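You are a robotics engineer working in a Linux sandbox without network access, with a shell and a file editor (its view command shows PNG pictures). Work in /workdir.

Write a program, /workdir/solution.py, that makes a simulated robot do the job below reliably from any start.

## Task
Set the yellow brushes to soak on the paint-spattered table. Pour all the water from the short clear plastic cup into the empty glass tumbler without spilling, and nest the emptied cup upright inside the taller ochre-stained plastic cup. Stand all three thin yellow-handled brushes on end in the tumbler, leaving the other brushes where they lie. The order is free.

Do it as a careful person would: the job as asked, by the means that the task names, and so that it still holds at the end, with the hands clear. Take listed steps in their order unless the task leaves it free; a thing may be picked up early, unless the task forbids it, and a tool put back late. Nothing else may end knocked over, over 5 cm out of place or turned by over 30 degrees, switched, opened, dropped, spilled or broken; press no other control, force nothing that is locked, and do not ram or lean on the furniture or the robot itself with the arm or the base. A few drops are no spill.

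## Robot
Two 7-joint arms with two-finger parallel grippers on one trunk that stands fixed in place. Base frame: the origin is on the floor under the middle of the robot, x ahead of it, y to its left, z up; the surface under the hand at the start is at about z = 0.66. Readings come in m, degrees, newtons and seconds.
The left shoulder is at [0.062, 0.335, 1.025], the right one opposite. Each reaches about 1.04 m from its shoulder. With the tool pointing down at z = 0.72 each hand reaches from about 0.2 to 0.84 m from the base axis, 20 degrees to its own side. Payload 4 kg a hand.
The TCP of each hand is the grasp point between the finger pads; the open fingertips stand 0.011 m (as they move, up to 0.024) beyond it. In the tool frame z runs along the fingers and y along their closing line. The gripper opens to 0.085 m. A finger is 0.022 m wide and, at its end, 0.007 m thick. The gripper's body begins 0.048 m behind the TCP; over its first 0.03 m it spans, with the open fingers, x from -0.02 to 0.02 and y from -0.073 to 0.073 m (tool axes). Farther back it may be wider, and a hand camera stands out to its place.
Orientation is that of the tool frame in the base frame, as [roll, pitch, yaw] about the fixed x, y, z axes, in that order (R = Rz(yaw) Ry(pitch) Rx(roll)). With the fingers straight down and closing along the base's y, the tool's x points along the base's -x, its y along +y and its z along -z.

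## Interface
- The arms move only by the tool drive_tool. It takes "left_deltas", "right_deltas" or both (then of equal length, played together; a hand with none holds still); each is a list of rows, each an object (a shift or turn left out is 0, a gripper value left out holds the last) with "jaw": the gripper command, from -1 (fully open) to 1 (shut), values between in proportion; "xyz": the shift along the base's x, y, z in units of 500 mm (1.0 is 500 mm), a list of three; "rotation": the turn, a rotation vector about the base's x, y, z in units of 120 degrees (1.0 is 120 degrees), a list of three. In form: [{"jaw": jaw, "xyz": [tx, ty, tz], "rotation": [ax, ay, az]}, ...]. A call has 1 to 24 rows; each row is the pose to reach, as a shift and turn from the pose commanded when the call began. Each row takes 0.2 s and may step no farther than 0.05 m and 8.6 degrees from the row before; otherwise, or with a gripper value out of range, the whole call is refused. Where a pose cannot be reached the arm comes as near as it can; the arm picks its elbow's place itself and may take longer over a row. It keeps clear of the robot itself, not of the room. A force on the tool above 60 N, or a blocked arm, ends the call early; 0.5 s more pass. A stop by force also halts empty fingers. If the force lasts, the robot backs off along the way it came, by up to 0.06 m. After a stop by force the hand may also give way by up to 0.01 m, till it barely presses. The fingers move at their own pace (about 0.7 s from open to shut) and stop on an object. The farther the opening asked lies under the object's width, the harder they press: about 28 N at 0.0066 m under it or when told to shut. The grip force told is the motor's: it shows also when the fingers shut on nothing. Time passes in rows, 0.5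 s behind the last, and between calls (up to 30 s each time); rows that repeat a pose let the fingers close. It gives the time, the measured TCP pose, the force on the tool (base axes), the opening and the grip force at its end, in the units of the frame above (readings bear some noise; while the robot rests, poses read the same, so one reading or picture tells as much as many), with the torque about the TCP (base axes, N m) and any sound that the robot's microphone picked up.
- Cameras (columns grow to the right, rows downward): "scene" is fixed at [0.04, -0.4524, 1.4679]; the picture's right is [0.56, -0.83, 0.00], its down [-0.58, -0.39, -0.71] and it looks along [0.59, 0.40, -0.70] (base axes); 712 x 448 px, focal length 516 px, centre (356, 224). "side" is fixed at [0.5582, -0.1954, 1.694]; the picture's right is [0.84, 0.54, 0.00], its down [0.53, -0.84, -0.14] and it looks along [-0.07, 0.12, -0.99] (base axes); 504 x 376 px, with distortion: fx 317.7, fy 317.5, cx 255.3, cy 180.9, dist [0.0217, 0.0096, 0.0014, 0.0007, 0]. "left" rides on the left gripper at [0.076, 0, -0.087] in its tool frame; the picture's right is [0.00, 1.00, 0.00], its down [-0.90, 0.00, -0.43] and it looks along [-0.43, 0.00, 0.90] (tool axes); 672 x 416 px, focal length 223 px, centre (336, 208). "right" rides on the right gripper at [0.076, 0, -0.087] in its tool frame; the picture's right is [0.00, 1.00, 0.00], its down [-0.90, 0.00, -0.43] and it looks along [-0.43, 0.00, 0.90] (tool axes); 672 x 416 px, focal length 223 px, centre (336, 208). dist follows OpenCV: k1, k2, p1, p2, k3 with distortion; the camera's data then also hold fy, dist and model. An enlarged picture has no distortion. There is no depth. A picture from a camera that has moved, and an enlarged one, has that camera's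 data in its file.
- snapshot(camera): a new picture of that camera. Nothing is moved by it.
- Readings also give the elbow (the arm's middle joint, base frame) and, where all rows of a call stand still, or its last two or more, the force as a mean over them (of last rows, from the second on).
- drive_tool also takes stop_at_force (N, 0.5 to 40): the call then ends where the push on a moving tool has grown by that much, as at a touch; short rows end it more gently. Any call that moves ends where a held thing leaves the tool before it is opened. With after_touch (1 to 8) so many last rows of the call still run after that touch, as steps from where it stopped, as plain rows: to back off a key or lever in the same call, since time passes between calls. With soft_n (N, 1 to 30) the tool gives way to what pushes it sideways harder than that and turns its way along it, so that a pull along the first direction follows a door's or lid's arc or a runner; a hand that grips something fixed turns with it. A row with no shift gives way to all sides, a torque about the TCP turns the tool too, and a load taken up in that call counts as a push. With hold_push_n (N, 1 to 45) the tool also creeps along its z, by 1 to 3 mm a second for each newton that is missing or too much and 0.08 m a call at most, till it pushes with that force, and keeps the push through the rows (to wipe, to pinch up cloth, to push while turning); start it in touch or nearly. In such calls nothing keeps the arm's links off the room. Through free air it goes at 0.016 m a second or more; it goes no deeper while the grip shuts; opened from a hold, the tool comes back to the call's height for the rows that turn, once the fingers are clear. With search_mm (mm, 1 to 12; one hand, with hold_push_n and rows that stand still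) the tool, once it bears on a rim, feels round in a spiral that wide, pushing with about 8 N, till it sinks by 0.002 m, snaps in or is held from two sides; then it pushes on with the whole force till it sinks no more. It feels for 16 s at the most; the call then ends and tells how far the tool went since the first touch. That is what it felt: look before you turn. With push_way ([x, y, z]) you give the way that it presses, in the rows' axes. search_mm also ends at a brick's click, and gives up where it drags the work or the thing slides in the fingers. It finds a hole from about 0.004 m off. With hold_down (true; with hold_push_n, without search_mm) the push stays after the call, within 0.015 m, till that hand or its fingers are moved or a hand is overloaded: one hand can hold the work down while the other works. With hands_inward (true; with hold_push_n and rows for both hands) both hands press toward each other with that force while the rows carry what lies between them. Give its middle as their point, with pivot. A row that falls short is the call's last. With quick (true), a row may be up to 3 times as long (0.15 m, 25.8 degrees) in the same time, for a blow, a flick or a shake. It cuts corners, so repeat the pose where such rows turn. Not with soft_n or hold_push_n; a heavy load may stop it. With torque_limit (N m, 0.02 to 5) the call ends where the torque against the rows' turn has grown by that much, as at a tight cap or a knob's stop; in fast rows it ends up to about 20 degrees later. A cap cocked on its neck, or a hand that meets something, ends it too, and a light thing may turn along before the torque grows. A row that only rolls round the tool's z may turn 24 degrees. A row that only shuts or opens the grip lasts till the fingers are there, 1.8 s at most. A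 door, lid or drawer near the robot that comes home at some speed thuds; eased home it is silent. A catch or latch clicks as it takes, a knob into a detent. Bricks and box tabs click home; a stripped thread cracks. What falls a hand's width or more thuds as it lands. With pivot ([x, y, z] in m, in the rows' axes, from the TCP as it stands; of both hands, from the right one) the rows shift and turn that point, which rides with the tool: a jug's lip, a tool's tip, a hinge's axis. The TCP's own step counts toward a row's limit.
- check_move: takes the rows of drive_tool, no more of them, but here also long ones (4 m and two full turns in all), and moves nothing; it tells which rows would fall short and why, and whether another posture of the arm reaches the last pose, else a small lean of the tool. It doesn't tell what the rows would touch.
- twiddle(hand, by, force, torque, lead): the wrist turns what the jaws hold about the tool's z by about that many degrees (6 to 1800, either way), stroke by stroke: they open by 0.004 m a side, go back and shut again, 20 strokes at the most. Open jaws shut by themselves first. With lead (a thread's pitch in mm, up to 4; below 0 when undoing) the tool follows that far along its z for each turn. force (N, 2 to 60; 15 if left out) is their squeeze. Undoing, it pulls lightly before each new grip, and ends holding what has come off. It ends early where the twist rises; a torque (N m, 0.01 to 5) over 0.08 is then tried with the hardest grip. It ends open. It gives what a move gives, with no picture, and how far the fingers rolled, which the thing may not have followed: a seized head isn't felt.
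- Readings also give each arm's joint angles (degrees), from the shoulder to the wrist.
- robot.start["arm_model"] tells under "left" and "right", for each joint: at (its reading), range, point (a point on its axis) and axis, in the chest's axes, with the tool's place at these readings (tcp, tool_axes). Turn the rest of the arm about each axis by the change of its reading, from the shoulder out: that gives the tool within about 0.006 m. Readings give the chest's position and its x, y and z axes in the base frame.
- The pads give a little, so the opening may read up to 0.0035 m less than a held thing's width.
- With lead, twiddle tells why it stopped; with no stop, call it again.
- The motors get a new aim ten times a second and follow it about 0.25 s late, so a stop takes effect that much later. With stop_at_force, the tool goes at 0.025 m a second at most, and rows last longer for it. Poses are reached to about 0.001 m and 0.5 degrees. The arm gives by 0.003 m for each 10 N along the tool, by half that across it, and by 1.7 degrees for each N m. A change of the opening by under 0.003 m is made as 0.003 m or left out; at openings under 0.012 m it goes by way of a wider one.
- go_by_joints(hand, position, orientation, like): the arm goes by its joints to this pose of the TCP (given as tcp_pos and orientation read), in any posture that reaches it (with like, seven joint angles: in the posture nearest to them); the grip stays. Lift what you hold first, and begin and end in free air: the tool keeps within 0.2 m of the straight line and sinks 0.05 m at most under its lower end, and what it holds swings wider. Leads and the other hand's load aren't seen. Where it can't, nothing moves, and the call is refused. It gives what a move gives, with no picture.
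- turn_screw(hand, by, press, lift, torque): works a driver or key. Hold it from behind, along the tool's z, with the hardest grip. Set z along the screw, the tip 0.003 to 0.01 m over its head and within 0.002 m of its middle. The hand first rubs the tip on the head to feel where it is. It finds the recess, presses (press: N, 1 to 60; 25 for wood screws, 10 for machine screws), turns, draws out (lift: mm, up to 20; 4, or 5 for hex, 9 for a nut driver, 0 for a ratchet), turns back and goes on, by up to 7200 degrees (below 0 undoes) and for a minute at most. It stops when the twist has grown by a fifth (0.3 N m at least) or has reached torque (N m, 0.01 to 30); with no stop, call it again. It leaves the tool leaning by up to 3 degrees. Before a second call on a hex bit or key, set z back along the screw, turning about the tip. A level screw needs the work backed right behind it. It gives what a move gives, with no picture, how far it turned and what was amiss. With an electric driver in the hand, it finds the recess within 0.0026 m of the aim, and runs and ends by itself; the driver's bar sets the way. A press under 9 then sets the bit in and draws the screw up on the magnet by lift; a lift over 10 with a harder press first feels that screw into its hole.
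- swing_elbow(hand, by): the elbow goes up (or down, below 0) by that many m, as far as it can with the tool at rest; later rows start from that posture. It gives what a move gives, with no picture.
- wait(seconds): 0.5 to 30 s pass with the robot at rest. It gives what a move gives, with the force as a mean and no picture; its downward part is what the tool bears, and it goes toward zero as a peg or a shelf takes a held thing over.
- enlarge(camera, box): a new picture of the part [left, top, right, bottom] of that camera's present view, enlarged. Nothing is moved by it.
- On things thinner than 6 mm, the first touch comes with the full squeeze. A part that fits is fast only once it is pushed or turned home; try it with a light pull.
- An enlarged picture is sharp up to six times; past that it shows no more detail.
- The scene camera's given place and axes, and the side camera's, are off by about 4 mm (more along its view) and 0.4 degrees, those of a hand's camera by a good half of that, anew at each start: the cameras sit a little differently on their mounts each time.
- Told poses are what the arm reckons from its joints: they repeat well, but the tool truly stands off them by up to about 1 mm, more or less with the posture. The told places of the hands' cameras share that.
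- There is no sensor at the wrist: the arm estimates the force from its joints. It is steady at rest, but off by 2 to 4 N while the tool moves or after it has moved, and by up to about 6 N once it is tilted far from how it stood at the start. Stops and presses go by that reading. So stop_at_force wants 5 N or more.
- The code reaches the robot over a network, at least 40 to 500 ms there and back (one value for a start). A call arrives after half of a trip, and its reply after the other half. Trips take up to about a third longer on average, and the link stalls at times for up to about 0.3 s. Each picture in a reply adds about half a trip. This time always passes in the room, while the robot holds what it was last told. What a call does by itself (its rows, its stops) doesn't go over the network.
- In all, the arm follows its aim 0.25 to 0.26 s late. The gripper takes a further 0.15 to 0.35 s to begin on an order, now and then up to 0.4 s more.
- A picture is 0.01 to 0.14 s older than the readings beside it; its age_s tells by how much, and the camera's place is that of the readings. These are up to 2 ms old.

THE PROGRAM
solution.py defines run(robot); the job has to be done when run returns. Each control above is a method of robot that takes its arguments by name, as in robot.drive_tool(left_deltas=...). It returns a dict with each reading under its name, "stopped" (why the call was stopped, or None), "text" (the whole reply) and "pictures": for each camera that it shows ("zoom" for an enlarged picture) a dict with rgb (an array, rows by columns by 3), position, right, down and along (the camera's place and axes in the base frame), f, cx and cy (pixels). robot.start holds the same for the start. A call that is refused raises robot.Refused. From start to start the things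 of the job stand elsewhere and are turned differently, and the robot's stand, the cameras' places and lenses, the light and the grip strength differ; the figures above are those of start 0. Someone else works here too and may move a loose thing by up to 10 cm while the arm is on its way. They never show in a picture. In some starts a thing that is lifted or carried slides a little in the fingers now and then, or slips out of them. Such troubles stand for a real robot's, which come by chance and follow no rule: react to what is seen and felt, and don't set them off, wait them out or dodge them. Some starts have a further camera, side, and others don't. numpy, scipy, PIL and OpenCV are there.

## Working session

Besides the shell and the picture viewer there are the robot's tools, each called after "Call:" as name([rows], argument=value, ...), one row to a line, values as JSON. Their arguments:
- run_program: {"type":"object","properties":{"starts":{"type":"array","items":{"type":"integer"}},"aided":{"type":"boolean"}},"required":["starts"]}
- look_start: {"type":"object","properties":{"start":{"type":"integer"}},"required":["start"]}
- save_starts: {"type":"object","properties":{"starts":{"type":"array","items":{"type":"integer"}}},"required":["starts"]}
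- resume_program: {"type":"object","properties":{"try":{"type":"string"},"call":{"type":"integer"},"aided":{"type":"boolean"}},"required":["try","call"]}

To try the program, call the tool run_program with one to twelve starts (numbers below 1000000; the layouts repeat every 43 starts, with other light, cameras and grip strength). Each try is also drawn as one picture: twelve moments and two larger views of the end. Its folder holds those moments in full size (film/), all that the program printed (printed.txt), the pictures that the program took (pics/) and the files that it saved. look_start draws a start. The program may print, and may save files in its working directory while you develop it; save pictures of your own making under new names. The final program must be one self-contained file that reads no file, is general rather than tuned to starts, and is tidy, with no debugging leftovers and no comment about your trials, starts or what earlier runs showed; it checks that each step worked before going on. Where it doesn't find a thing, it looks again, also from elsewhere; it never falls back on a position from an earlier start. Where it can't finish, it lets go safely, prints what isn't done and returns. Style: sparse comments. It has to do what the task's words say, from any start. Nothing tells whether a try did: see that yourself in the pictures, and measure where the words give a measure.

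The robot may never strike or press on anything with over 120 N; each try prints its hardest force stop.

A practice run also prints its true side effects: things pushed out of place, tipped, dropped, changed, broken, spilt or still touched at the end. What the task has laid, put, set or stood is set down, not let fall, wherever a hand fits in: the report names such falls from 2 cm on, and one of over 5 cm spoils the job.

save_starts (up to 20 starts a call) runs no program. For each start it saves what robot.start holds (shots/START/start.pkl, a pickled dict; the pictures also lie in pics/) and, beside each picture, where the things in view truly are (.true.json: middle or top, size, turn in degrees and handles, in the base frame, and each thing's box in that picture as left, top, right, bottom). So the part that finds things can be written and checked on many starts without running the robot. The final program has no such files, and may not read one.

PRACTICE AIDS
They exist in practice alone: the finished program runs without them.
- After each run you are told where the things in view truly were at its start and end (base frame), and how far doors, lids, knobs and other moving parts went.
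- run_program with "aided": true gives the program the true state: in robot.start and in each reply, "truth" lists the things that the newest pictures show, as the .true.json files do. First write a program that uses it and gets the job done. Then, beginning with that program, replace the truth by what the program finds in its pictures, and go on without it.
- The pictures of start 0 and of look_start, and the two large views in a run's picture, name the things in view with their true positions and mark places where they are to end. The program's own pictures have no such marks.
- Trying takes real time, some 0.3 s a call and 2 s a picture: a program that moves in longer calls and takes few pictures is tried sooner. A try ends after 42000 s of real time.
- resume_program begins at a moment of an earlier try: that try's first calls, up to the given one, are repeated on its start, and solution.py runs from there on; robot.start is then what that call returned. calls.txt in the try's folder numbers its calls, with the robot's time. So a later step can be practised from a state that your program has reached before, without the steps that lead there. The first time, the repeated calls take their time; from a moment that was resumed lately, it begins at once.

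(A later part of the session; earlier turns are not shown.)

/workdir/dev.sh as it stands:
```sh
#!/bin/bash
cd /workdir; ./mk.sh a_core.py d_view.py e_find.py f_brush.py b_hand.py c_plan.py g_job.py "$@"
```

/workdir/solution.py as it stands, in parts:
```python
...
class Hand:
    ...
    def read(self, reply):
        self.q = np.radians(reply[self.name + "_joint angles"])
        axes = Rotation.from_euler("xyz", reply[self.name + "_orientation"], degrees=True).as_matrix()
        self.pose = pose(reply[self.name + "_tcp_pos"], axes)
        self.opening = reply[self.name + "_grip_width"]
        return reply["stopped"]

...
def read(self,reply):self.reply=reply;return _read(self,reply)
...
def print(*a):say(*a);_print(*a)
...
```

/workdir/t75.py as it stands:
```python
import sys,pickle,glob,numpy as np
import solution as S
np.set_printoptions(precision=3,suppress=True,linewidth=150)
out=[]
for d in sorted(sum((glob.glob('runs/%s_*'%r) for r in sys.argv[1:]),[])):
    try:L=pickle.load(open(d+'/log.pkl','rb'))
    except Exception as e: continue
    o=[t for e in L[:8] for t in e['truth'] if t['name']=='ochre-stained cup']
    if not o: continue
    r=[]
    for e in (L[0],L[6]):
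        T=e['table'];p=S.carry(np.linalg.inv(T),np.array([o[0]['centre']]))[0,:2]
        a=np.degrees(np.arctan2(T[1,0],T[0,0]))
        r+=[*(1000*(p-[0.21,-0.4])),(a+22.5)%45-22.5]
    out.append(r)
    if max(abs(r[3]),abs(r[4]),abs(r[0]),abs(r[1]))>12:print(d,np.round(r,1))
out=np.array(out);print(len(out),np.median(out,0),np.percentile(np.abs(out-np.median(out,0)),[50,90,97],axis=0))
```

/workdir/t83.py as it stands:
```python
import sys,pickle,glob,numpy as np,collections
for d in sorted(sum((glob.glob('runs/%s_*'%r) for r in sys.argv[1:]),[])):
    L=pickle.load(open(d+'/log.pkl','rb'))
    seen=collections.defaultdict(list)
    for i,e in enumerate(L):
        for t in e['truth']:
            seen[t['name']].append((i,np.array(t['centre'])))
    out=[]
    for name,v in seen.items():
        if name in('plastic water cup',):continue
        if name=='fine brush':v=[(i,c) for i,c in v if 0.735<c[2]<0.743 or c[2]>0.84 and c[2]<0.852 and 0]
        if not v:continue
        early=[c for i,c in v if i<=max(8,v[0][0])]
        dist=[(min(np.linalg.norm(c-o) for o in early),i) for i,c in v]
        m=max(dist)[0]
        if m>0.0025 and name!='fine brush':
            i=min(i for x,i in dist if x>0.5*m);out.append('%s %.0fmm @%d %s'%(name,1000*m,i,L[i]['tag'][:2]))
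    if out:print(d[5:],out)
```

Call:
run_program(starts=[201,220,244,237,236,241], aided=true)

```text
start 201: the program ran to its end; ended at 409 s after 255 calls; force stops 0; side effects: none; picture: runs/045_start201/film.png
truly, at the start (base frame, m): plastic water cup middle [0.542, -0.184, 0.699], turned 51.0 degrees; brush glass middle [0.488, -0.106, 0.71], turned -135.0 degrees; ochre-stained cup middle [0.605, -0.385, 0.796], turned -135.0 degrees; fine brush middle [0.332, -0.12, 0.663], turned 33.0 degrees; fine brush middle [0.336, -0.209, 0.663], turned -135.0 degrees; fine brush middle [0.396, -0.246, 0.663], turned 50.0 degrees; waterfall panel middle [0.465, -0.557, 1.274], turned -135.0 degrees; grape slat middle [0.628, 0.163, 0.98], turned -45.0 degrees; pale lily slat middle [0.566, 0.225, 0.981], turned -45.0 degrees; oval painted panel middle [0.728, -0.294, 1.15], turned -135.0 degrees; fine brush middle [0.638, -0.252, 0.849], turned 32.0 degrees; fine brush middle [0.521, -0.418, 0.742], turned 50.0 degrees; red ochre pot lid middle [0.483, -0.43, 0.736], turned -134.0 degrees; square-headed lily slat middle [0.506, 0.285, 0.982], turned -45.0 degrees; violet pot lid middle [0.525, -0.388, 0.736], turned -136.0 degrees; fine brush middle [0.53, -0.47, 0.742], turned 51.0 degrees
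truly, at the end (base frame, m): plastic water cup middle [0.604, -0.385, 0.8], turned 15.0 degrees; brush glass middle [0.488, -0.106, 0.71], turned -135.0 degrees; ochre-stained cup middle [0.604, -0.385, 0.796], turned -135.0 degrees; fine brush middle [0.53, -0.109, 0.782], turned 179.0 degrees; fine brush middle [0.506, -0.112, 0.757], turned 154.0 degrees; fine brush middle [0.493, -0.098, 0.748], turned -143.0 degrees; oval painted panel middle [0.728, -0.294, 1.15], turned -135.0 degrees; fine brush middle [0.638, -0.252, 0.849], turned 32.0 degrees; grape slat middle [0.628, 0.163, 0.98], turned -45.0 degrees; picture card middle [0.676, -0.226, 0.845], turned -135.0 degrees; pale lily slat middle [0.566, 0.225, 0.981], turned -45.0 degrees; square-headed lily slat middle [0.506, 0.285, 0.982], turned -45.0 degrees; fine brush middle [0.73, -0.271, 0.849], turned 44.0 degrees; wicker basket middle [0.675, -0.234, 0.792], turned -133.0 degrees; coppered lily slat middle [0.448, 0.343, 0.979], turned -45.0 degrees; dark blue pot lid middle [0.621, -0.292, 0.736], turned -137.0 degrees
Done: pouring the water
Done: nesting the cup
Done: standing the brushes

start 220: the program ran to its end; ended at 489 s after 278 calls; force stops 0; side effects: none; picture: runs/045_start220/film.png
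truly, at the start (base frame, m): plastic water cup middle [0.552, -0.198, 0.699], turned -135.0 degrees; brush glass middle [0.471, -0.112, 0.71], turned 79.0 degrees; ochre-stained cup middle [0.605, -0.385, 0.796], turned -135.0 degrees; fine brush middle [0.334, -0.146, 0.663], turned 48.0 degrees; fine brush middle [0.324, -0.218, 0.663], turned 48.0 degrees; fine brush middle [0.394, -0.292, 0.663], turned -170.0 degrees; waterfall panel middle [0.465, -0.557, 1.274], turned -135.0 degrees; grape slat middle [0.628, 0.163, 0.98], turned -45.0 degrees; pale lily slat middle [0.566, 0.225, 0.981], turned -45.0 degrees; oval painted panel middle [0.728, -0.294, 1.15], turned -135.0 degrees; fine brush middle [0.638, -0.252, 0.849], turned 32.0 degrees; picture card middle [0.676, -0.226, 0.845], turned -135.0 degrees; dark green pot lid middle [0.441, -0.472, 0.736], turned -137.0 degrees; round painted panel middle [0.364, -0.669, 0.82], turned -135.0 degrees; red ochre pot lid middle [0.483, -0.43, 0.736], turned -134.0 degrees; burnt umber pot lid middle [0.484, -0.515, 0.736], turned -134.0 degrees
truly, at the end (base frame, m): plastic water cup middle [0.604, -0.385, 0.807], turned -83.0 degrees; brush glass middle [0.471, -0.112, 0.71], turned 79.0 degrees; ochre-stained cup middle [0.605, -0.385, 0.796], turned -134.0 degrees; fine brush middle [0.51, -0.129, 0.782], turned 160.0 degrees; fine brush middle [0.482, -0.127, 0.757], turned 128.0 degrees; fine brush middle [0.471, -0.09, 0.745], turned -129.0 degrees; square-headed lily slat middle [0.506, 0.285, 0.982], turned -45.0 degrees; grape slat middle [0.628, 0.163, 0.98], turned -45.0 degrees; coppered lily slat middle [0.448, 0.343, 0.979], turned -45.0 degrees; pale lily slat middle [0.566, 0.225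, 0.981], turned -45.0 degrees; fine brush middle [0.638, -0.252, 0.849], turned 32.0 degrees; water lily slat middle [0.392, 0.399, 0.979], turned -45.0 degrees; oval painted panel middle [0.728, -0.294, 1.15], turned -135.0 degrees; picture card middle [0.676, -0.226, 0.845], turned -135.0 degrees; laurel slat middle [0.336, 0.453, 0.976], turned -45.0 degrees; wicker basket middle [0.675, -0.234, 0.792], turned -133.0 degrees
Trying again: a brush isn't where it was
Done: pouring the water
Done: nesting the cup
Done: standing the brushes

start 244: the program ran to its end; ended at 449 s after 289 calls; force stops 0; side effects: none; picture: runs/045_start244/film.png
truly, at the start (base frame, m): plastic water cup middle [0.542, -0.184, 0.699], turned 51.0 degrees; brush glass middle [0.488, -0.106, 0.71], turned -135.0 degrees; ochre-stained cup middle [0.605, -0.385, 0.796], turned -135.0 degrees; fine brush middle [0.332, -0.12, 0.663], turned 33.0 degrees; fine brush middle [0.336, -0.209, 0.663], turned -135.0 degrees; fine brush middle [0.396, -0.246, 0.663], turned 50.0 degrees; waterfall panel middle [0.465, -0.557, 1.274], turned -135.0 degrees; grape slat middle [0.628, 0.163, 0.98], turned -45.0 degrees; pale lily slat middle [0.566, 0.225, 0.981], turned -45.0 degrees; square-headed lily slat middle [0.506, 0.285, 0.982], turned -45.0 degrees; round painted panel middle [0.364, -0.669, 0.82], turned -135.0 degrees; dark green pot lid middle [0.441, -0.472, 0.736], turned -137.0 degrees; burnt umber pot lid middle [0.484, -0.515, 0.736], turned -134.0 degrees; red ochre pot lid middle [0.483, -0.43, 0.736], turned -134.0 degrees; oval painted panel middle [0.728, -0.294, 1.15], turned -135.0 degrees; fine brush middle [0.53, -0.47, 0.742],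 turned 51.0 degrees
truly, at the end (base frame, m): plastic water cup middle [0.605, -0.386, 0.8], turned 13.0 degrees; brush glass middle [0.488, -0.106, 0.71], turned -135.0 degrees; ochre-stained cup middle [0.605, -0.386, 0.796], turned -137.0 degrees; fine brush middle [0.525, -0.126, 0.783], turned 148.0 degrees; fine brush middle [0.505, -0.087, 0.754], turned -147.0 degrees; fine brush middle [0.474, -0.123, 0.746], turned 91.0 degrees; square-headed lily slat middle [0.506, 0.285, 0.982], turned -45.0 degrees; oval painted panel middle [0.728, -0.294, 1.15], turned -135.0 degrees; fine brush middle [0.638, -0.252, 0.849], turned 32.0 degrees; coppered lily slat middle [0.448, 0.343, 0.979], turned -45.0 degrees; grape slat middle [0.628, 0.163, 0.98], turned -45.0 degrees; pale lily slat middle [0.566, 0.225, 0.981], turned -45.0 degrees; picture card middle [0.676, -0.226, 0.845], turned -135.0 degrees; water lily slat middle [0.392, 0.399, 0.979], turned -45.0 degrees; fine brush middle [0.73, -0.271, 0.849], turned 44.0 degrees; wicker basket middle [0.675, -0.234, 0.792], turned -133.0 degrees
Trying again: stopped in row 6 (right hand): the held thing left the tool; the commanded pose is now the measured one
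Done: pouring the water
Done: nesting the cup
Done: standing the brushes

start 237: the program ran to its end; ended at 426 s after 281 calls; force stops 0; side effects: none; picture: runs/045_start237/film.png
truly, at the start (base frame, m): plastic water cup middle [0.593, -0.257, 0.699], turned 129.0 degrees; brush glass middle [0.508, -0.161, 0.71], turned 114.0 degrees; ochre-stained cup middle [0.675, -0.456, 0.796], turned -135.0 degrees; fine brush middle [0.391, -0.169, 0.663], turned 40.0 degrees; fine brush middle [0.368, -0.252, 0.663], turned 48.0 degrees; fine brush middle [0.447, -0.308, 0.663], turned -126.0 degrees; waterfall panel middle [0.536, -0.628, 1.274], turned -135.0 degrees; pale lily slat middle [0.636, 0.155, 0.981], turned -45.0 degrees; square-headed lily slat middle [0.576, 0.215, 0.982], turned -45.0 degrees; grape slat middle [0.699, 0.092, 0.98], turned -45.0 degrees; coppered lily slat middle [0.518, 0.272, 0.979], turned -45.0 degrees; water lily slat middle [0.462, 0.328, 0.979], turned -45.0 degrees; oval painted panel middle [0.798, -0.365, 1.15], turned -135.0 degrees
truly, at the end (base frame, m): plastic water cup middle [0.675, -0.456, 0.809], turned 60.0 degrees; brush glass middle [0.508, -0.161, 0.71], turned 114.0 degrees; ochre-stained cup middle [0.676, -0.456, 0.796], turned -135.0 degrees; fine brush middle [0.539, -0.132, 0.782], turned -134.0 degrees; fine brush middle [0.516, -0.185, 0.754], turned 119.0 degrees; fine brush middle [0.513, -0.164, 0.749], turned 157.0 degrees; square-headed lily slat middle [0.576, 0.215, 0.982], turned -45.0 degrees; pale lily slat middle [0.636, 0.155, 0.981], turned -45.0 degrees; grape slat middle [0.699, 0.092, 0.98], turned -45.0 degrees; coppered lily slat middle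 [0.518, 0.272, 0.979], turned -45.0 degrees; fine brush middle [0.709, -0.322, 0.849], turned 32.0 degrees; picture card middle [0.747, -0.297, 0.845], turned -135.0 degrees; oval painted panel middle [0.798, -0.365, 1.15], turned -135.0 degrees; water lily slat middle [0.462, 0.328, 0.979], turned -45.0 degrees; paint rag middle [0.558, -0.055, 0.678], its own corners [[0.489, -0.007, 0.658], [0.566, -0.122, 0.662], [0.615, -0.106, 0.664], [0.547, 0.01, 0.661]], 35% lying open; wicker basket middle [0.745, -0.304, 0.792], turned -133.0 degrees
Trying again: the fingers don't hold one brush
Done: pouring the water
Done: nesting the cup
Done: standing the brushes

start 236: the program ran to its end; ended at 429 s after 284 calls; force stops 0; side effects: none; picture: runs/045_start236/film.png
truly, at the start (base frame, m): plastic water cup middle [0.63, 0.25, 0.699], turned -90.0 degrees; brush glass middle [0.52, 0.27, 0.71], turned -90.0 degrees; ochre-stained cup middle [0.8, 0.155, 0.796], turned -90.0 degrees; fine brush middle [0.425, 0.063, 0.663], turned 75.0 degrees; fine brush middle [0.485, 0.09, 0.663], turned -90.0 degrees; fine brush middle [0.547, 0.137, 0.663], turned 72.0 degrees; grape slat middle [0.429, 0.559, 0.98], turned 0.0 degrees; pale lily slat middle [0.341, 0.559, 0.981], turned 0.0 degrees; square-headed lily slat middle [0.256, 0.559, 0.982], turned 0.0 degrees; oval painted panel middle [0.822, 0.306, 1.15], turned -90.0 degrees; coppered lily slat middle [0.174, 0.559, 0.979], turned 0.0 degrees; fine brush middle [0.73, 0.273, 0.849], turned 77.0 degrees; picture card middle [0.738, 0.318, 0.845], turned -90.0 degrees; gilded lily slat middle [0.83, 0.528, 1.182], turned -90.0 degrees
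truly, at the end (base frame, m): plastic water cup middle [0.801, 0.155, 0.807], turned -112.0 degrees; brush glass middle [0.52, 0.27, 0.71], turned -90.0 degrees; ochre-stained cup middle [0.8, 0.155, 0.796], turned -91.0 degrees; fine brush middle [0.562, 0.267, 0.783], turned -173.0 degrees; fine brush middle [0.532, 0.292, 0.754], turned -115.0 degrees; fine brush middle [0.535, 0.282, 0.744], turned -111.0 degrees; oval painted panel middle [0.822, 0.306, 1.15], turned -90.0 degrees; fine brush middle [0.73, 0.273, 0.849], turned 77.0 degrees; grape slat middle [0.429, 0.559, 0.98], turned 0.0 degrees; picture card middle [0.738, 0.318, 0.845], turned -90.0 degrees; pale lily slat middle [0.341, 0.559, 0.981], turned 0.0 degrees; fine brush middle [0.808, 0.325, 0.849], turned 89.0 degrees; wicker basket middle [0.742, 0.312, 0.792], turned -88.0 degrees; waterfall panel middle [0.823, -0.066, 1.274], turned -90.0 degrees; square-headed lily slat middle [0.256, 0.559, 0.982], turned 0.0 degrees; dark blue pot lid middle [0.746, 0.233, 0.736], turned -92.0 degrees
Done: pouring the water
Done: nesting the cup
Done: standing the brushes

start 241: the program ran to its end; ended at 406 s after 259 calls; force stops 0; side effects: none; picture: runs/045_start241/film.png
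truly, at the start (base frame, m): plastic water cup middle [0.693, -0.198, 0.699], turned -135.0 degrees; brush glass middle [0.651, -0.102, 0.71], turned -168.0 degrees; ochre-stained cup middle [0.746, -0.385, 0.796], turned -135.0 degrees; fine brush middle [0.436, -0.182, 0.663], turned -140.0 degrees; fine brush middle [0.555, -0.228, 0.663], turned -138.0 degrees; fine brush middle [0.542, -0.301, 0.663], turned -142.0 degrees; waterfall panel middle [0.606, -0.558, 1.274], turned -135.0 degrees; pale lily slat middle [0.707, 0.225, 0.981], turned -45.0 degrees; grape slat middle [0.769, 0.163, 0.98], turned -45.0 degrees; square-headed lily slat middle [0.647, 0.285, 0.982], turned -45.0 degrees; coppered lily slat middle [0.589, 0.343, 0.979], turned -45.0 degrees; dark green pot lid middle [0.582, -0.473, 0.736], turned -137.0 degrees; round painted panel middle [0.505, -0.669, 0.82], turned -135.0 degrees; red ochre pot lid middle [0.625, -0.43, 0.736], turned -134.0 degrees; fine brush middle [0.662, -0.418, 0.742], turned 50.0 degrees; burnt umber pot lid middle [0.625, -0.515, 0.736], turned -134.0 degrees
truly, at the end (base frame, m): plastic water cup middle [0.746, -0.386, 0.8], turned -164.0 degrees; brush glass middle [0.651, -0.102, 0.71], turned -167.0 degrees; ochre-stained cup middle [0.746, -0.386, 0.796], turned -134.0 degrees; fine brush middle [0.684, -0.075, 0.782], turned -141.0 degrees; fine brush middle [0.674, -0.092, 0.755], turned -136.0 degrees; fine brush middle [0.659, -0.12, 0.745], turned 148.0 degrees; square-headed lily slat middle [0.647, 0.285, 0.982], turned -45.0 degrees; oval painted panel middle [0.869, -0.294, 1.15], turned -135.0 degrees; coppered lily slat middle [0.589, 0.343, 0.979], turned -45.0 degrees; fine brush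 middle [0.78, -0.252, 0.849], turned 32.0 degrees; grape slat middle [0.769, 0.163, 0.98], turned -45.0 degrees; pale lily slat middle [0.707, 0.225, 0.981], turned -45.0 degrees; picture card middle [0.817, -0.226, 0.845], turned -135.0 degrees; water lily slat middle [0.533, 0.398, 0.979], turned -45.0 degrees; fine brush middle [0.872, -0.271, 0.849], turned 44.0 degrees; wicker basket middle [0.816, -0.234, 0.792], turned -133.0 degrees
Trying again: a brush isn't where it was
Done: pouring the water
Done: nesting the cup
Done: standing the brushes
```

```bash
cd /workdir && python t83.py 045; python t75.py 045 | tail -12; cp -r src src_bak6; ./dev.sh && wc solution.py && awk 'length>120{print FILENAME": "FNR}' solution.py; grep -nE "truth|pickle|open\(|FAKE|say\(|import " solution.py; grep -n "print(" solution.py; python - <<'E'
import ast,re,collections
src=open('solution.py').read();t=ast.parse(src)
names=collections.Counter(re.findall(r'[A-Za-z_]\w*',re.sub(r'"""(.|\n)*?"""|#.*','',src)))
defs=[n.name for n in ast.walk(t) if isinstance(n,(ast.FunctionDef,ast.ClassDef))]
stores=[n.id for n in ast.walk(t) if isinstance(n,ast.Name) and isinstance(n.ctx,ast.Store)]+[n.attr for n in ast.walk(t) if isinstance(n,ast.Attribute) and isinstance(n.ctx,ast.Store)]
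print('unused:',sorted({n for n in defs+stores if names[n]<2}))
for f in ast.walk(t):
    if isinstance(f,ast.FunctionDef):
        loads={n.id for n in ast.walk(f) if isinstance(n,ast.Name) and isinstance(n.ctx,ast.Load)}
        un=[n.id for n in ast.walk(f) if isinstance(n,ast.Name) and isinstance(n.ctx,ast.Store) and n.id not in loads and n.id!='_']+[a.arg for a in f.args.args if a.arg not in loads and a.arg!='self']
        if un:print(f.name,un)
E
python -c "import solution"; grep -n "#" solution.py | cut -c1-130
```

```text
runs/045_start201 [ -2.5  25.1   0.6   0.5 -32.4   0.2]
runs/045_start220 [  2.  -28.9   0.6   1.5 -32.7   0. ]
runs/045_start236 [  1.5 -31.3  -0.2   2.  -31.5  -0.4]
runs/045_start237 [  1.4 -30.7  -0.2  -0.2 -34.    0.4]
runs/045_start241 [ -1.7 -31.9   0.2   1.8 -32.2   0. ]
runs/045_start244 [  3.8 -31.9  -0.2   0.8 -33.4   0.2]
6 [  1.432 -30.994   0.      1.125 -32.574   0.1  ] [[ 1.456  0.896  0.2    0.659  0.589  0.1  ]
 [ 3.552 29.066  0.6    1.112  1.223  0.4  ]
 [ 3.833 47.976  0.6    1.266  1.336  0.47 ]]
 1442  8531 71492 solution.py
5:import itertools
7:import cv2
8:import numpy as np
9:from scipy import ndimage, optimize
10:from scipy.spatial.transform import Rotation
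1115:                print("Trying again:", failure)
1437:            print("Stopped:", failure)
1442:        print("Done:" if done else "Not done:", part)
unused: ['run']
15:# Vessels: foot radius, rim radius, height.
26:HEAD = 0.045  # bristles and ferrule
36:# ---------------------------------------------------------------- poses
92:# ---------------------------------------------------------------- shapes
162:        box(table, -0.005, 0.51, -0.48, -0.342, 0, 0.695),  # trays
163:        box(table, 0, 0.51, -0.48, -0.352, 0, 0.746),  # paint pots
164:        box(table, 0.286, 0.446, -0.44, -0.315, 0.739, 0.845),  # basket
165:        box(table, 0.256, 0.49, -0.455, -0.292, 0.842, 0.848),  # card
166:        rod(at(0.217, -0.34, 0.849), at(0.44, -0.39, 0.849), 0.005),  # brush on the card
167:        box(table, 0.365, 0.49, -0.145, 0.02, 0, 0.708),  # rag
168:        vessel(at(0.479, -0.145, TABLE_Z), (0.058, 0.058, 0.075)),  # mug
169:        box(table, -2, 2, -1, -0.479, 0, 3),  # wall
170:        box(table, -0.32, 0.19, -1, -0.44, 0.965, 3),  # panels
173:        rod(at(-0.045, -0.235, 0.5), at(-0.094, -0.404, 1.19), 0.025),  # maulstick
174:        box(table, 0.53, 1, -1, 2, 0, 0.77),  # easel
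177:        box(table, -2, -0.46, -1, 0.7, 0, 0.9),  # workbench
254:# ---------------------------------------------------------------- pictures
435:# ---------------------------------------------------------------- vessels
520:# ---------------------------------------------------------------- brushes
638:# ---------------------------------------------------------------- moving
653:        self.yard = None  # the space low over the table, where a load is best carried
872:# ---------------------------------------------------------------- the cup's motions
906:# ---------------------------------------------------------------- the brushes' motions
932:# ---------------------------------------------------------------- the job
936:# Camera places, each with its target, in the table's frame.
951:        self.places = {}  # feet of the vessels that stand
952:        self.standing = []  # (way, length) of the brushes in the tumbler
953:        self.doubted = []  # tips of the brushes that seemed to have been moved
954:        self.repeats = 0  # how often the present step has failed again
955:        self.held = None  # the tool's pose in the frame of what it holds
956:        self.pinched = None  # that pose as the cup was taken
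957:        self.trail = []  # tool poses on the way that the held thing came
961:    # ------------------------------------------------------------ seeing
1069:    # ------------------------------------------------------------ holding
1117:    # ------------------------------------------------------------ the cup
1278:    # ------------------------------------------------------------ the brushes
```

Call:
run_program(starts=[33,34,35,36,37,38,39,40,41,42])

```text
start 33: the program ran to its end; ended at 458 s after 275 calls; force stops 0; side effects: none; picture: runs/046_start33/film.png
truly, at the start (base frame, m): plastic water cup middle [0.606, 0.284, 0.699], turned -176.0 degrees; brush glass middle [0.501, 0.275, 0.71], turned -155.0 degrees; ochre-stained cup middle [0.8, 0.155, 0.796], turned -90.0 degrees; fine brush middle [0.42, 0.1, 0.663], turned -90.0 degrees; fine brush middle [0.485, 0.09, 0.663], turned -90.0 degrees; fine brush middle [0.577, 0.084, 0.663], turned 132.0 degrees; grape slat middle [0.429, 0.559, 0.98], turned 0.0 degrees; pale lily slat middle [0.341, 0.559, 0.981], turned 0.0 degrees; square-headed lily slat middle [0.256, 0.559, 0.982], turned 0.0 degrees; coppered lily slat middle [0.174, 0.559, 0.979], turned 0.0 degrees; oval painted panel middle [0.822, 0.306, 1.15], turned -90.0 degrees; gilded lily slat middle [0.83, 0.528, 1.182], turned -90.0 degrees; picture card middle [0.738, 0.318, 0.845], turned -90.0 degrees; fine brush middle [0.73, 0.273, 0.849], turned 77.0 degrees; water lily slat middle [0.095, 0.559, 0.979], turned 0.0 degrees; silvered cedar slat middle [0.83, 0.614, 1.177], turned -90.0 degrees
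truly, at the end (base frame, m): plastic water cup middle [0.8, 0.155, 0.8], turned -120.0 degrees; brush glass middle [0.501, 0.275, 0.71], turned -155.0 degrees; ochre-stained cup middle [0.8, 0.155, 0.796], turned -90.0 degrees; fine brush middle [0.526, 0.309, 0.782], turned -129.0 degrees; fine brush middle [0.519, 0.291, 0.754], turned -130.0 degrees; fine brush middle [0.48, 0.276, 0.745], turned -38.0 degrees; grape slat middle [0.429, 0.559, 0.98], turned 0.0 degrees; fine brush middle [0.73, 0.273, 0.849], turned 77.0 degrees; pale lily slat middle [0.341, 0.559, 0.981], turned 0.0 degrees; picture card middle [0.738, 0.318, 0.845], turned -90.0 degrees; oval painted panel middle [0.822, 0.306, 1.15], turned -90.0 degrees; waterfall panel middle [0.823, -0.066, 1.274], turned -90.0 degrees; square-headed lily slat middle [0.256, 0.559, 0.982], turned 0.0 degrees; paint rag middle [0.433, 0.355, 0.678], its own corners [[0.351, 0.34, 0.658], [0.486, 0.314, 0.662], [0.51, 0.36, 0.664], [0.38, 0.394, 0.661]], 35% lying open; wicker basket middle [0.742, 0.312, 0.792], turned -88.0 degrees; fine brush middle [0.808, 0.325, 0.849], turned 89.0 degrees
Done: pouring the water
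Done: nesting the cup
Done: standing the brushes

start 34: the program ran to its end; ended at 475 s after 267 calls; force stops 0; side effects: none; picture: runs/046_start34/film.png
truly, at the start (base frame, m): plastic water cup middle [0.658, -0.233, 0.699], turned -135.0 degrees; brush glass middle [0.594, -0.141, 0.71], turned -135.0 degrees; ochre-stained cup middle [0.711, -0.421, 0.796], turned -135.0 degrees; fine brush middle [0.403, -0.191, 0.663], turned -135.0 degrees; fine brush middle [0.442, -0.244, 0.663], turned -135.0 degrees; fine brush middle [0.487, -0.323, 0.663], turned 28.0 degrees; pale lily slat middle [0.672, 0.19, 0.981], turned -45.0 degrees; waterfall panel middle [0.571, -0.593, 1.274], turned -135.0 degrees; grape slat middle [0.734, 0.127, 0.98], turned -45.0 degrees; square-headed lily slat middle [0.612, 0.25, 0.982], turned -45.0 degrees; coppered lily slat middle [0.554, 0.307, 0.979], turned -45.0 degrees; water lily slat middle [0.498, 0.363, 0.979], turned -45.0 degrees; oval painted panel middle [0.834, -0.329, 1.15], turned -135.0 degrees; laurel slat middle [0.443, 0.417, 0.976], turned -45.0 degrees; dark green pot lid middle [0.547, -0.508, 0.736], turned -137.0 degrees; red ochre pot lid middle [0.589, -0.466, 0.736], turned -134.0 degrees
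truly, at the end (base frame, m): plastic water cup middle [0.711, -0.421, 0.8], turned 165.0 degrees; brush glass middle [0.594, -0.141, 0.71], turned -135.0 degrees; ochre-stained cup middle [0.711, -0.421, 0.796], turned -135.0 degrees; fine brush middle [0.621, -0.109, 0.782], turned -124.0 degrees; fine brush middle [0.618, -0.151, 0.755], turned -179.0 degrees; fine brush middle [0.605, -0.15, 0.746], turned 164.0 degrees; square-headed lily slat middle [0.612, 0.25, 0.982], turned -45.0 degrees; coppered lily slat middle [0.554, 0.307, 0.979], turned -45.0 degrees; grape slat middle [0.734, 0.127, 0.98], turned -45.0 degrees; pale lily slat middle [0.672, 0.19, 0.981], turned -45.0 degrees; fine brush middle [0.744, -0.287, 0.849], turned 32.0 degrees; water lily slat middle [0.498, 0.363, 0.979], turned -45.0 degrees; oval painted panel middle [0.834, -0.329, 1.15], turned -135.0 degrees; picture card middle [0.782, -0.262, 0.845], turned -135.0 degrees; laurel slat middle [0.443, 0.417, 0.976], turned -45.0 degrees; wicker basket middle [0.781, -0.269, 0.792], turned -133.0 degrees
Trying again: a brush isn't where it was
Done: pouring the water
Done: nesting the cup
Done: standing the brushes

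start 35: the program ran to its end; ended at 364 s after 249 calls; force stops 0; side effects: none; picture: runs/046_start35/film.png
truly, at the start (base frame, m): plastic water cup middle [0.474, -0.243, 0.699], turned 38.0 degrees; brush glass middle [0.564, -0.106, 0.71], turned 22.0 degrees; ochre-stained cup middle [0.64, -0.35, 0.796], turned -135.0 degrees; fine brush middle [0.341, -0.129, 0.663], turned -120.0 degrees; fine brush middle [0.429, -0.141, 0.663], turned -131.0 degrees; fine brush middle [0.417, -0.219, 0.663], turned -135.0 degrees; waterfall panel middle [0.5, -0.522, 1.274], turned -135.0 degrees; grape slat middle [0.663, 0.198, 0.98], turned -45.0 degrees; pale lily slat middle [0.601, 0.261, 0.981], turned -45.0 degrees; oval painted panel middle [0.763, -0.259, 1.15], turned -135.0 degrees; square-headed lily slat middle [0.541, 0.321, 0.982], turned -45.0 degrees; fine brush middle [0.674, -0.217, 0.849], turned 32.0 degrees; coppered lily slat middle [0.483, 0.378, 0.979], turned -45.0 degrees; red ochre pot lid middle [0.518, -0.395, 0.736], turned -134.0 degrees; dark green pot lid middle [0.476, -0.437, 0.736], turned -137.0 degrees; fine brush middle [0.556, -0.383, 0.742], turned 50.0 degrees
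truly, at the end (base frame, m): plastic water cup middle [0.64, -0.351, 0.8], turned 105.0 degrees; brush glass middle [0.564, -0.106, 0.71], turned 22.0 degrees; ochre-stained cup middle [0.64, -0.351, 0.796], turned -135.0 degrees; fine brush middle [0.592, -0.074, 0.782], turned -127.0 degrees; fine brush middle [0.579, -0.125, 0.754], turned 138.0 degrees; fine brush middle [0.571, -0.105, 0.749], turned -178.0 degrees; oval painted panel middle [0.763, -0.259, 1.15], turned -135.0 degrees; fine brush middle [0.674, -0.217, 0.849], turned 32.0 degrees; grape slat middle [0.663, 0.198, 0.98], turned -45.0 degrees; picture card middle [0.711, -0.191, 0.845], turned -135.0 degrees; pale lily slat middle [0.601, 0.261, 0.981], turned -45.0 degrees; square-headed lily slat middle [0.541, 0.321, 0.982], turned -45.0 degrees; fine brush middle [0.766, -0.235, 0.849], turned 44.0 degrees; wicker basket middle [0.71, -0.198, 0.792], turned -133.0 degrees; coppered lily slat middle [0.483, 0.378, 0.979], turned -45.0 degrees; dark blue pot lid middle [0.657, -0.257, 0.736], turned -137.0 degrees
Done: pouring the water
Done: nesting the cup
Done: standing the brushes

start 36: the program ran to its end; ended at 500 s after 269 calls; force stops 0; side effects: none; picture: runs/046_start36/film.png
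truly, at the start (base frame, m): plastic water cup middle [0.622, -0.127, 0.699], turned -135.0 degrees; brush glass middle [0.552, -0.032, 0.71], turned 48.0 degrees; ochre-stained cup middle [0.675, -0.315, 0.796], turned -135.0 degrees; fine brush middle [0.391, -0.054, 0.663], turned 55.0 degrees; fine brush middle [0.407, -0.138, 0.663], turned -135.0 degrees; fine brush middle [0.461, -0.165, 0.663], turned 45.0 degrees; waterfall panel middle [0.536, -0.487, 1.274], turned -135.0 degrees; pale lily slat middle [0.636, 0.296, 0.981], turned -45.0 degrees; square-headed lily slat middle [0.576, 0.356, 0.982], turned -45.0 degrees; grape slat middle [0.699, 0.233, 0.98], turned -45.0 degrees; coppered lily slat middle [0.518, 0.413, 0.979], turned -45.0 degrees; round painted panel middle [0.434, -0.598, 0.82], turned -135.0 degrees; dark green pot lid middle [0.512, -0.402, 0.736], turned -137.0 degrees; red ochre pot lid middle [0.554, -0.36, 0.736], turned -134.0 degrees; burnt umber pot lid middle [0.554, -0.444, 0.736], turned -134.0 degrees; water lily slat middle [0.462, 0.469, 0.979], turned -45.0 degrees
truly, at the end (base frame, m): plastic water cup middle [0.676, -0.314, 0.809], turned 178.0 degrees; brush glass middle [0.552, -0.032, 0.71], turned 48.0 degrees; ochre-stained cup middle [0.675, -0.315, 0.796], turned -135.0 degrees; fine brush middle [0.594, -0.035, 0.782], turned 174.0 degrees; fine brush middle [0.565, -0.02, 0.757], turned -145.0 degrees; fine brush middle [0.546, -0.054, 0.746], turned 116.0 degrees; grape slat middle [0.699, 0.233, 0.98], turned -45.0 degrees; square-headed lily slat middle [0.576, 0.356, 0.982], turned -45.0 degrees; coppered lily slat middle [0.518, 0.413, 0.979], turned -45.0 degrees; fine brush middle [0.709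, -0.181, 0.849], turned 32.0 degrees; pale lily slat middle [0.636, 0.296, 0.981], turned -45.0 degrees; water lily slat middle [0.462, 0.469, 0.979], turned -45.0 degrees; oval painted panel middle [0.798, -0.223, 1.15], turned -135.0 degrees; picture card middle [0.747, -0.155, 0.845], turned -135.0 degrees; laurel slat middle [0.407, 0.524, 0.976], turned -45.0 degrees; wicker basket middle [0.745, -0.163, 0.792], turned -133.0 degrees
Trying again: a brush isn't where it was
Done: pouring the water
Done: nesting the cup
Done: standing the brushes

start 37: the program ran to its end; ended at 380 s after 245 calls; force stops 0; side effects: none; picture: runs/046_start37/film.png
truly, at the start (base frame, m): plastic water cup middle [0.587, -0.083, 0.699], turned 128.0 degrees; brush glass middle [0.514, -0.013, 0.71], turned -139.0 degrees; ochre-stained cup middle [0.675, -0.315, 0.796], turned -135.0 degrees; fine brush middle [0.382, -0.017, 0.663], turned 46.0 degrees; fine brush middle [0.402, -0.156, 0.663], turned 57.0 degrees; fine brush middle [0.491, -0.202, 0.663], turned 44.0 degrees; waterfall panel middle [0.536, -0.487, 1.274], turned -135.0 degrees; square-headed lily slat middle [0.576, 0.356, 0.982], turned -45.0 degrees; pale lily slat middle [0.636, 0.296, 0.981], turned -45.0 degrees; coppered lily slat middle [0.518, 0.413, 0.979], turned -45.0 degrees; oval painted panel middle [0.798, -0.223, 1.15], turned -135.0 degrees; grape slat middle [0.699, 0.233, 0.98], turned -45.0 degrees; fine brush middle [0.709, -0.181, 0.849], turned 32.0 degrees; water lily slat middle [0.462, 0.469, 0.979], turned -45.0 degrees; red ochre pot lid middle [0.554, -0.36, 0.736], turned -134.0 degrees; dark green pot lid middle [0.512, -0.402, 0.736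], turned -137.0 degrees
truly, at the end (base frame, m): plastic water cup middle [0.675, -0.316, 0.8], turned 46.0 degrees; brush glass middle [0.514, -0.013, 0.71], turned -139.0 degrees; ochre-stained cup middle [0.675, -0.316, 0.796], turned -134.0 degrees; fine brush middle [0.556, -0.021, 0.782], turned 170.0 degrees; fine brush middle [0.528, -0.005, 0.758], turned -146.0 degrees; fine brush middle [0.51, -0.034, 0.745], turned 116.0 degrees; grape slat middle [0.699, 0.233, 0.98], turned -45.0 degrees; fine brush middle [0.709, -0.181, 0.849], turned 32.0 degrees; pale lily slat middle [0.636, 0.296, 0.981], turned -45.0 degrees; oval painted panel middle [0.798, -0.223, 1.15], turned -135.0 degrees; picture card middle [0.747, -0.156, 0.845], turned -135.0 degrees; square-headed lily slat middle [0.576, 0.356, 0.982], turned -45.0 degrees; coppered lily slat middle [0.518, 0.413, 0.979], turned -45.0 degrees; wicker basket middle [0.745, -0.163, 0.792], turned -133.0 degrees; fine brush middle [0.801, -0.2, 0.849], turned 44.0 degrees; paint rag middle [0.558, 0.086, 0.678], its own corners [[0.489, 0.134, 0.658], [0.566, 0.02, 0.662], [0.615, 0.035, 0.664], [0.547, 0.151, 0.661]], 35% lying open
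Done: pouring the water
Done: nesting the cup
Done: standing the brushes

start 38: the program ran to its end; ended at 462 s after 241 calls; force stops 0; side effects: none; picture: runs/046_start38/film.png
truly, at the start (base frame, m): plastic water cup middle [0.622, -0.127, 0.699], turned -135.0 degrees; brush glass middle [0.57, -0.051, 0.71], turned 38.0 degrees; ochre-stained cup middle [0.675, -0.315, 0.796], turned -135.0 degrees; fine brush middle [0.38, -0.052, 0.663], turned -119.0 degrees; fine brush middle [0.43, -0.157, 0.663], turned -115.0 degrees; fine brush middle [0.492, -0.196, 0.663], turned -126.0 degrees; waterfall panel middle [0.536, -0.487, 1.274], turned -135.0 degrees; pale lily slat middle [0.636, 0.296, 0.981], turned -45.0 degrees; grape slat middle [0.699, 0.233, 0.98], turned -45.0 degrees; round painted panel middle [0.434, -0.598, 0.82], turned -135.0 degrees; square-headed lily slat middle [0.576, 0.356, 0.982], turned -45.0 degrees; dark green pot lid middle [0.512, -0.402, 0.736], turned -137.0 degrees; burnt umber pot lid middle [0.554, -0.444, 0.736], turned -134.0 degrees; red ochre pot lid middle [0.554, -0.36, 0.736], turned -134.0 degrees; fine brush middle [0.601, -0.399, 0.742], turned 51.0 degrees; crimson pot lid middle [0.596, -0.402, 0.736], turned -135.0 degrees
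truly, at the end (base frame, m): plastic water cup middle [0.676, -0.314, 0.8], turned -166.0 degrees; brush glass middle [0.57, -0.051, 0.71], turned 38.0 degrees; ochre-stained cup middle [0.676, -0.314, 0.796], turned -136.0 degrees; fine brush middle [0.598, -0.082, 0.782], turned 137.0 degrees; fine brush middle [0.583, -0.03, 0.754], turned -116.0 degrees; fine brush middle [0.577, -0.051, 0.749], turned 175.0 degrees; oval painted panel middle [0.798, -0.223, 1.15], turned -135.0 degrees; fine brush middle [0.709, -0.181, 0.849], turned 32.0 degrees; grape slat middle [0.699, 0.233, 0.98], turned -45.0 degrees; picture card middle [0.747, -0.155, 0.845], turned -135.0 degrees; square-headed lily slat middle [0.576, 0.356, 0.982], turned -45.0 degrees; pale lily slat middle [0.636, 0.296, 0.981], turned -45.0 degrees; coppered lily slat middle [0.518, 0.413, 0.979], turned -45.0 degrees; fine brush middle [0.801, -0.2, 0.849], turned 44.0 degrees; wicker basket middle [0.745, -0.163, 0.792], turned -133.0 degrees; water lily slat middle [0.462, 0.469, 0.979], turned -45.0 degrees
Done: pouring the water
Done: nesting the cup
Done: standing the brushes

start 39: the program ran to its end; ended at 379 s after 242 calls; force stops 0; side effects: none; picture: runs/046_start39/film.png
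truly, at the start (base frame, m): plastic water cup middle [0.61, -0.078, 0.699], turned -27.0 degrees; brush glass middle [0.53, -0.021, 0.71], turned -43.0 degrees; ochre-stained cup middle [0.675, -0.315, 0.796], turned -135.0 degrees; fine brush middle [0.368, -0.085, 0.663], turned -135.0 degrees; fine brush middle [0.407, -0.138, 0.663], turned -135.0 degrees; fine brush middle [0.456, -0.214, 0.663], turned 71.0 degrees; waterfall panel middle [0.536, -0.487, 1.274], turned -135.0 degrees; grape slat middle [0.699, 0.233, 0.98], turned -45.0 degrees; pale lily slat middle [0.636, 0.296, 0.981], turned -45.0 degrees; square-headed lily slat middle [0.576, 0.356, 0.982], turned -45.0 degrees; oval painted panel middle [0.798, -0.223, 1.15], turned -135.0 degrees; fine brush middle [0.709, -0.181, 0.849], turned 32.0 degrees; coppered lily slat middle [0.518, 0.413, 0.979], turned -45.0 degrees; picture card middle [0.747, -0.156, 0.845], turned -135.0 degrees; round painted panel middle [0.434, -0.598, 0.82], turned -135.0 degrees; dark green pot lid middle [0.512, -0.402, 0.736], turned -137.0 degrees
truly, at the end (base frame, m): plastic water cup middle [0.676, -0.315, 0.806], turned -99.0 degrees; brush glass middle [0.53, -0.021, 0.71], turned -43.0 degrees; ochre-stained cup middle [0.675, -0.315, 0.796], turned -136.0 degrees; fine brush middle [0.572, -0.024, 0.785], turned 172.0 degrees; fine brush middle [0.542, 0.001, 0.754], turned -132.0 degrees; fine brush middle [0.528, -0.041, 0.745], turned 121.0 degrees; grape slat middle [0.699, 0.233, 0.98], turned -45.0 degrees; square-headed lily slat middle [0.576, 0.356, 0.982], turned -45.0 degrees; fine brush middle [0.709, -0.181, 0.849], turned 32.0 degrees; pale lily slat middle [0.636, 0.296, 0.981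], turned -45.0 degrees; oval painted panel middle [0.798, -0.223, 1.15], turned -135.0 degrees; picture card middle [0.747, -0.156, 0.845], turned -135.0 degrees; coppered lily slat middle [0.518, 0.413, 0.979], turned -45.0 degrees; water lily slat middle [0.462, 0.469, 0.979], turned -45.0 degrees; wicker basket middle [0.745, -0.163, 0.792], turned -133.0 degrees; fine brush middle [0.801, -0.2, 0.849], turned 44.0 degrees
Done: pouring the water
Done: nesting the cup
Done: standing the brushes

start 40: the program ran to its end; ended at 408 s after 244 calls; force stops 0; side effects: none; picture: runs/046_start40/film.png
truly, at the start (base frame, m): plastic water cup middle [0.622, -0.127, 0.699], turned -135.0 degrees; brush glass middle [0.576, -0.037, 0.71], turned -159.0 degrees; ochre-stained cup middle [0.675, -0.315, 0.796], turned -135.0 degrees; fine brush middle [0.368, -0.085, 0.663], turned -135.0 degrees; fine brush middle [0.407, -0.138, 0.663], turned -135.0 degrees; fine brush middle [0.474, -0.182, 0.663], turned 1.0 degrees; grape slat middle [0.699, 0.233, 0.98], turned -45.0 degrees; pale lily slat middle [0.636, 0.296, 0.981], turned -45.0 degrees; waterfall panel middle [0.536, -0.487, 1.274], turned -135.0 degrees; square-headed lily slat middle [0.576, 0.356, 0.982], turned -45.0 degrees; coppered lily slat middle [0.518, 0.413, 0.979], turned -45.0 degrees; fine brush middle [0.709, -0.181, 0.849], turned 32.0 degrees; picture card middle [0.747, -0.155, 0.845], turned -135.0 degrees; paint rag middle [0.558, 0.087, 0.678], its own corners [[0.489, 0.135, 0.658], [0.566, 0.02, 0.662], [0.615, 0.035, 0.664], [0.547, 0.152, 0.661]], 35% lying open; oval painted panel middle [0.798, -0.223, 1.15], turned -135.0 degrees; rinsing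 mug middle [0.66, 0.08, 0.696], turned 90.0 degrees
truly, at the end (base frame, m): plastic water cup middle [0.675, -0.315, 0.8], turned -135.0 degrees; brush glass middle [0.576, -0.037, 0.71], turned -159.0 degrees; ochre-stained cup middle [0.675, -0.315, 0.796], turned -135.0 degrees; fine brush middle [0.603, -0.004, 0.782], turned -123.0 degrees; fine brush middle [0.6, -0.047, 0.755], turned -179.0 degrees; fine brush middle [0.588, -0.045, 0.746], turned 162.0 degrees; grape slat middle [0.699, 0.233, 0.98], turned -45.0 degrees; square-headed lily slat middle [0.576, 0.356, 0.982], turned -45.0 degrees; fine brush middle [0.709, -0.181, 0.849], turned 32.0 degrees; pale lily slat middle [0.636, 0.296, 0.981], turned -45.0 degrees; oval painted panel middle [0.798, -0.223, 1.15], turned -135.0 degrees; picture card middle [0.747, -0.155, 0.845], turned -135.0 degrees; coppered lily slat middle [0.518, 0.413, 0.979], turned -45.0 degrees; water lily slat middle [0.462, 0.469, 0.979], turned -45.0 degrees; wicker basket middle [0.745, -0.163, 0.792], turned -133.0 degrees; fine brush middle [0.801, -0.2, 0.849], turned 44.0 degrees
Done: pouring the water
Done: nesting the cup
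Done: standing the brushes

start 41: the program ran to its end; ended at 492 s after 284 calls; force stops 0; side effects: none; picture: runs/046_start41/film.png
truly, at the start (base frame, m): plastic water cup middle [0.622, -0.127, 0.699], turned -135.0 degrees; brush glass middle [0.559, -0.035, 0.71], turned -135.0 degrees; ochre-stained cup middle [0.675, -0.315, 0.796], turned -135.0 degrees; fine brush middle [0.339, -0.075, 0.663], turned 55.0 degrees; fine brush middle [0.407, -0.138, 0.663], turned -135.0 degrees; fine brush middle [0.497, -0.208, 0.663], turned -134.0 degrees; waterfall panel middle [0.536, -0.487, 1.274], turned -135.0 degrees; pale lily slat middle [0.636, 0.296, 0.981], turned -45.0 degrees; grape slat middle [0.699, 0.233, 0.98], turned -45.0 degrees; square-headed lily slat middle [0.576, 0.356, 0.982], turned -45.0 degrees; coppered lily slat middle [0.518, 0.413, 0.979], turned -45.0 degrees; oval painted panel middle [0.798, -0.223, 1.15], turned -135.0 degrees; dark green pot lid middle [0.512, -0.402, 0.736], turned -137.0 degrees; red ochre pot lid middle [0.554, -0.36, 0.736], turned -134.0 degrees; water lily slat middle [0.462, 0.469, 0.979], turned -45.0 degrees; round painted panel middle [0.434, -0.598, 0.82], turned -135.0 degrees
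truly, at the end (base frame, m): plastic water cup middle [0.676, -0.315, 0.809], turned -150.0 degrees; brush glass middle [0.559, -0.035, 0.71], turned -135.0 degrees; ochre-stained cup middle [0.676, -0.315, 0.796], turned -135.0 degrees; fine brush middle [0.577, 0.002, 0.782], turned -111.0 degrees; fine brush middle [0.58, -0.048, 0.754], turned 159.0 degrees; fine brush middle [0.566, -0.038, 0.749], turned -170.0 degrees; grape slat middle [0.699, 0.233, 0.98], turned -45.0 degrees; square-headed lily slat middle [0.576, 0.356, 0.982], turned -45.0 degrees; coppered lily slat middle [0.518, 0.413, 0.979], turned -45.0 degrees; fine brush middle [0.709, -0.181, 0.849], turned 32.0 degrees; pale lily slat middle [0.636, 0.296, 0.981], turned -45.0 degrees; oval painted panel middle [0.798, -0.223, 1.15], turned -135.0 degrees; water lily slat middle [0.462, 0.469, 0.979], turned -45.0 degrees; picture card middle [0.747, -0.155, 0.845], turned -135.0 degrees; laurel slat middle [0.407, 0.524, 0.976], turned -45.0 degrees; wicker basket middle [0.745, -0.163, 0.792], turned -133.0 degrees
Trying again: a brush isn't where it was
Trying again: a brush isn't where it was
Done: pouring the water
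Done: nesting the cup
Done: standing the brushes

start 42: the program ran to its end; ended at 396 s after 265 calls; force stops 0; side effects: none; picture: runs/046_start42/film.png
truly, at the start (base frame, m): plastic water cup middle [0.63, 0.25, 0.699], turned -90.0 degrees; brush glass middle [0.52, 0.27, 0.71], turned -90.0 degrees; ochre-stained cup middle [0.8, 0.155, 0.796], turned -90.0 degrees; fine brush middle [0.416, 0.16, 0.663], turned 80.0 degrees; fine brush middle [0.483, 0.12, 0.663], turned 85.0 degrees; fine brush middle [0.527, 0.073, 0.663], turned -99.0 degrees; grape slat middle [0.429, 0.559, 0.98], turned 0.0 degrees; pale lily slat middle [0.341, 0.559, 0.981], turned 0.0 degrees; square-headed lily slat middle [0.256, 0.559, 0.982], turned 0.0 degrees; coppered lily slat middle [0.174, 0.559, 0.979], turned 0.0 degrees; oval painted panel middle [0.822, 0.307, 1.15], turned -90.0 degrees; fine brush middle [0.73, 0.273, 0.849], turned 77.0 degrees; picture card middle [0.738, 0.318, 0.845], turned -90.0 degrees; water lily slat middle [0.095, 0.559, 0.979], turned 0.0 degrees; gilded lily slat middle [0.83, 0.528, 1.182], turned -90.0 degrees
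truly, at the end (base frame, m): plastic water cup middle [0.799, 0.156, 0.809], turned -105.0 degrees; brush glass middle [0.52, 0.27, 0.71], turned -90.0 degrees; ochre-stained cup middle [0.799, 0.156, 0.796], turned -90.0 degrees; fine brush middle [0.53, 0.311, 0.782], turned -103.0 degrees; fine brush middle [0.528, 0.285, 0.758], turned -125.0 degrees; fine brush middle [0.499, 0.271, 0.745], turned -37.0 degrees; oval painted panel middle [0.822, 0.307, 1.15], turned -90.0 degrees; fine brush middle [0.73, 0.273, 0.849], turned 77.0 degrees; grape slat middle [0.429, 0.559, 0.98], turned 0.0 degrees; picture card middle [0.738, 0.318, 0.845], turned -90.0 degrees; pale lily slat middle [0.341, 0.559, 0.981], turned 0.0 degrees; fine brush middle [0.808, 0.325, 0.849], turned 89.0 degrees; wicker basket middle [0.742, 0.312, 0.792], turned -88.0 degrees; waterfall panel middle [0.823, -0.066, 1.274], turned -90.0 degrees; square-headed lily slat middle [0.256, 0.559, 0.982], turned 0.0 degrees; dark blue pot lid middle [0.746, 0.233, 0.736], turned -92.0 degrees
Done: pouring the water
Done: nesting the cup
Done: standing the brushes
```

```bash
cd /workdir && ls runs/046_start33 runs/046_start33/film; ls runs/046_start33/pics | wc -l; ls runs/046_start33/pics | tail -12; tail -12 runs/046_start33/calls.txt | cut -c1-160; cat runs/046_start3[346]/printed.txt | head -20
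```

```text
runs/046_start33:
calls.txt
film
film.png
pics
printed.txt
solution.py

runs/046_start33/film:
00_0s.png
01_26s.png
02_51s.png
03_80s.png
04_98s.png
05_135s.png
06_161s.png
07_202s.png
08_250s.png
09_327s.png
10_383s.png
11_458s.png
236
306_zoom.json
306_zoom.png
307_zoom.json
307_zoom.png
308_zoom.json
308_zoom.png
309_zoom.json
309_zoom.png
312_zoom.json
312_zoom.png
313_zoom.json
313_zoom.png
263 448.6 s enlarge
264 448.8 s enlarge
265 449.1 s enlarge
266 449.4 s enlarge
267 449.6 s enlarge
268 449.9 s enlarge
269 450.2 s enlarge
270 450.4 s enlarge
271 450.7 s enlarge
272 457.5 s go_by_joints
273 457.7 s enlarge
274 457.9 s enlarge
Done: pouring the water
Done: nesting the cup
Done: standing the brushes
Trying again: a brush isn't where it was
Done: pouring the water
Done: nesting the cup
Done: standing the brushes
Trying again: a brush isn't where it was
Done: pouring the water
Done: nesting the cup
Done: standing the brushes
```

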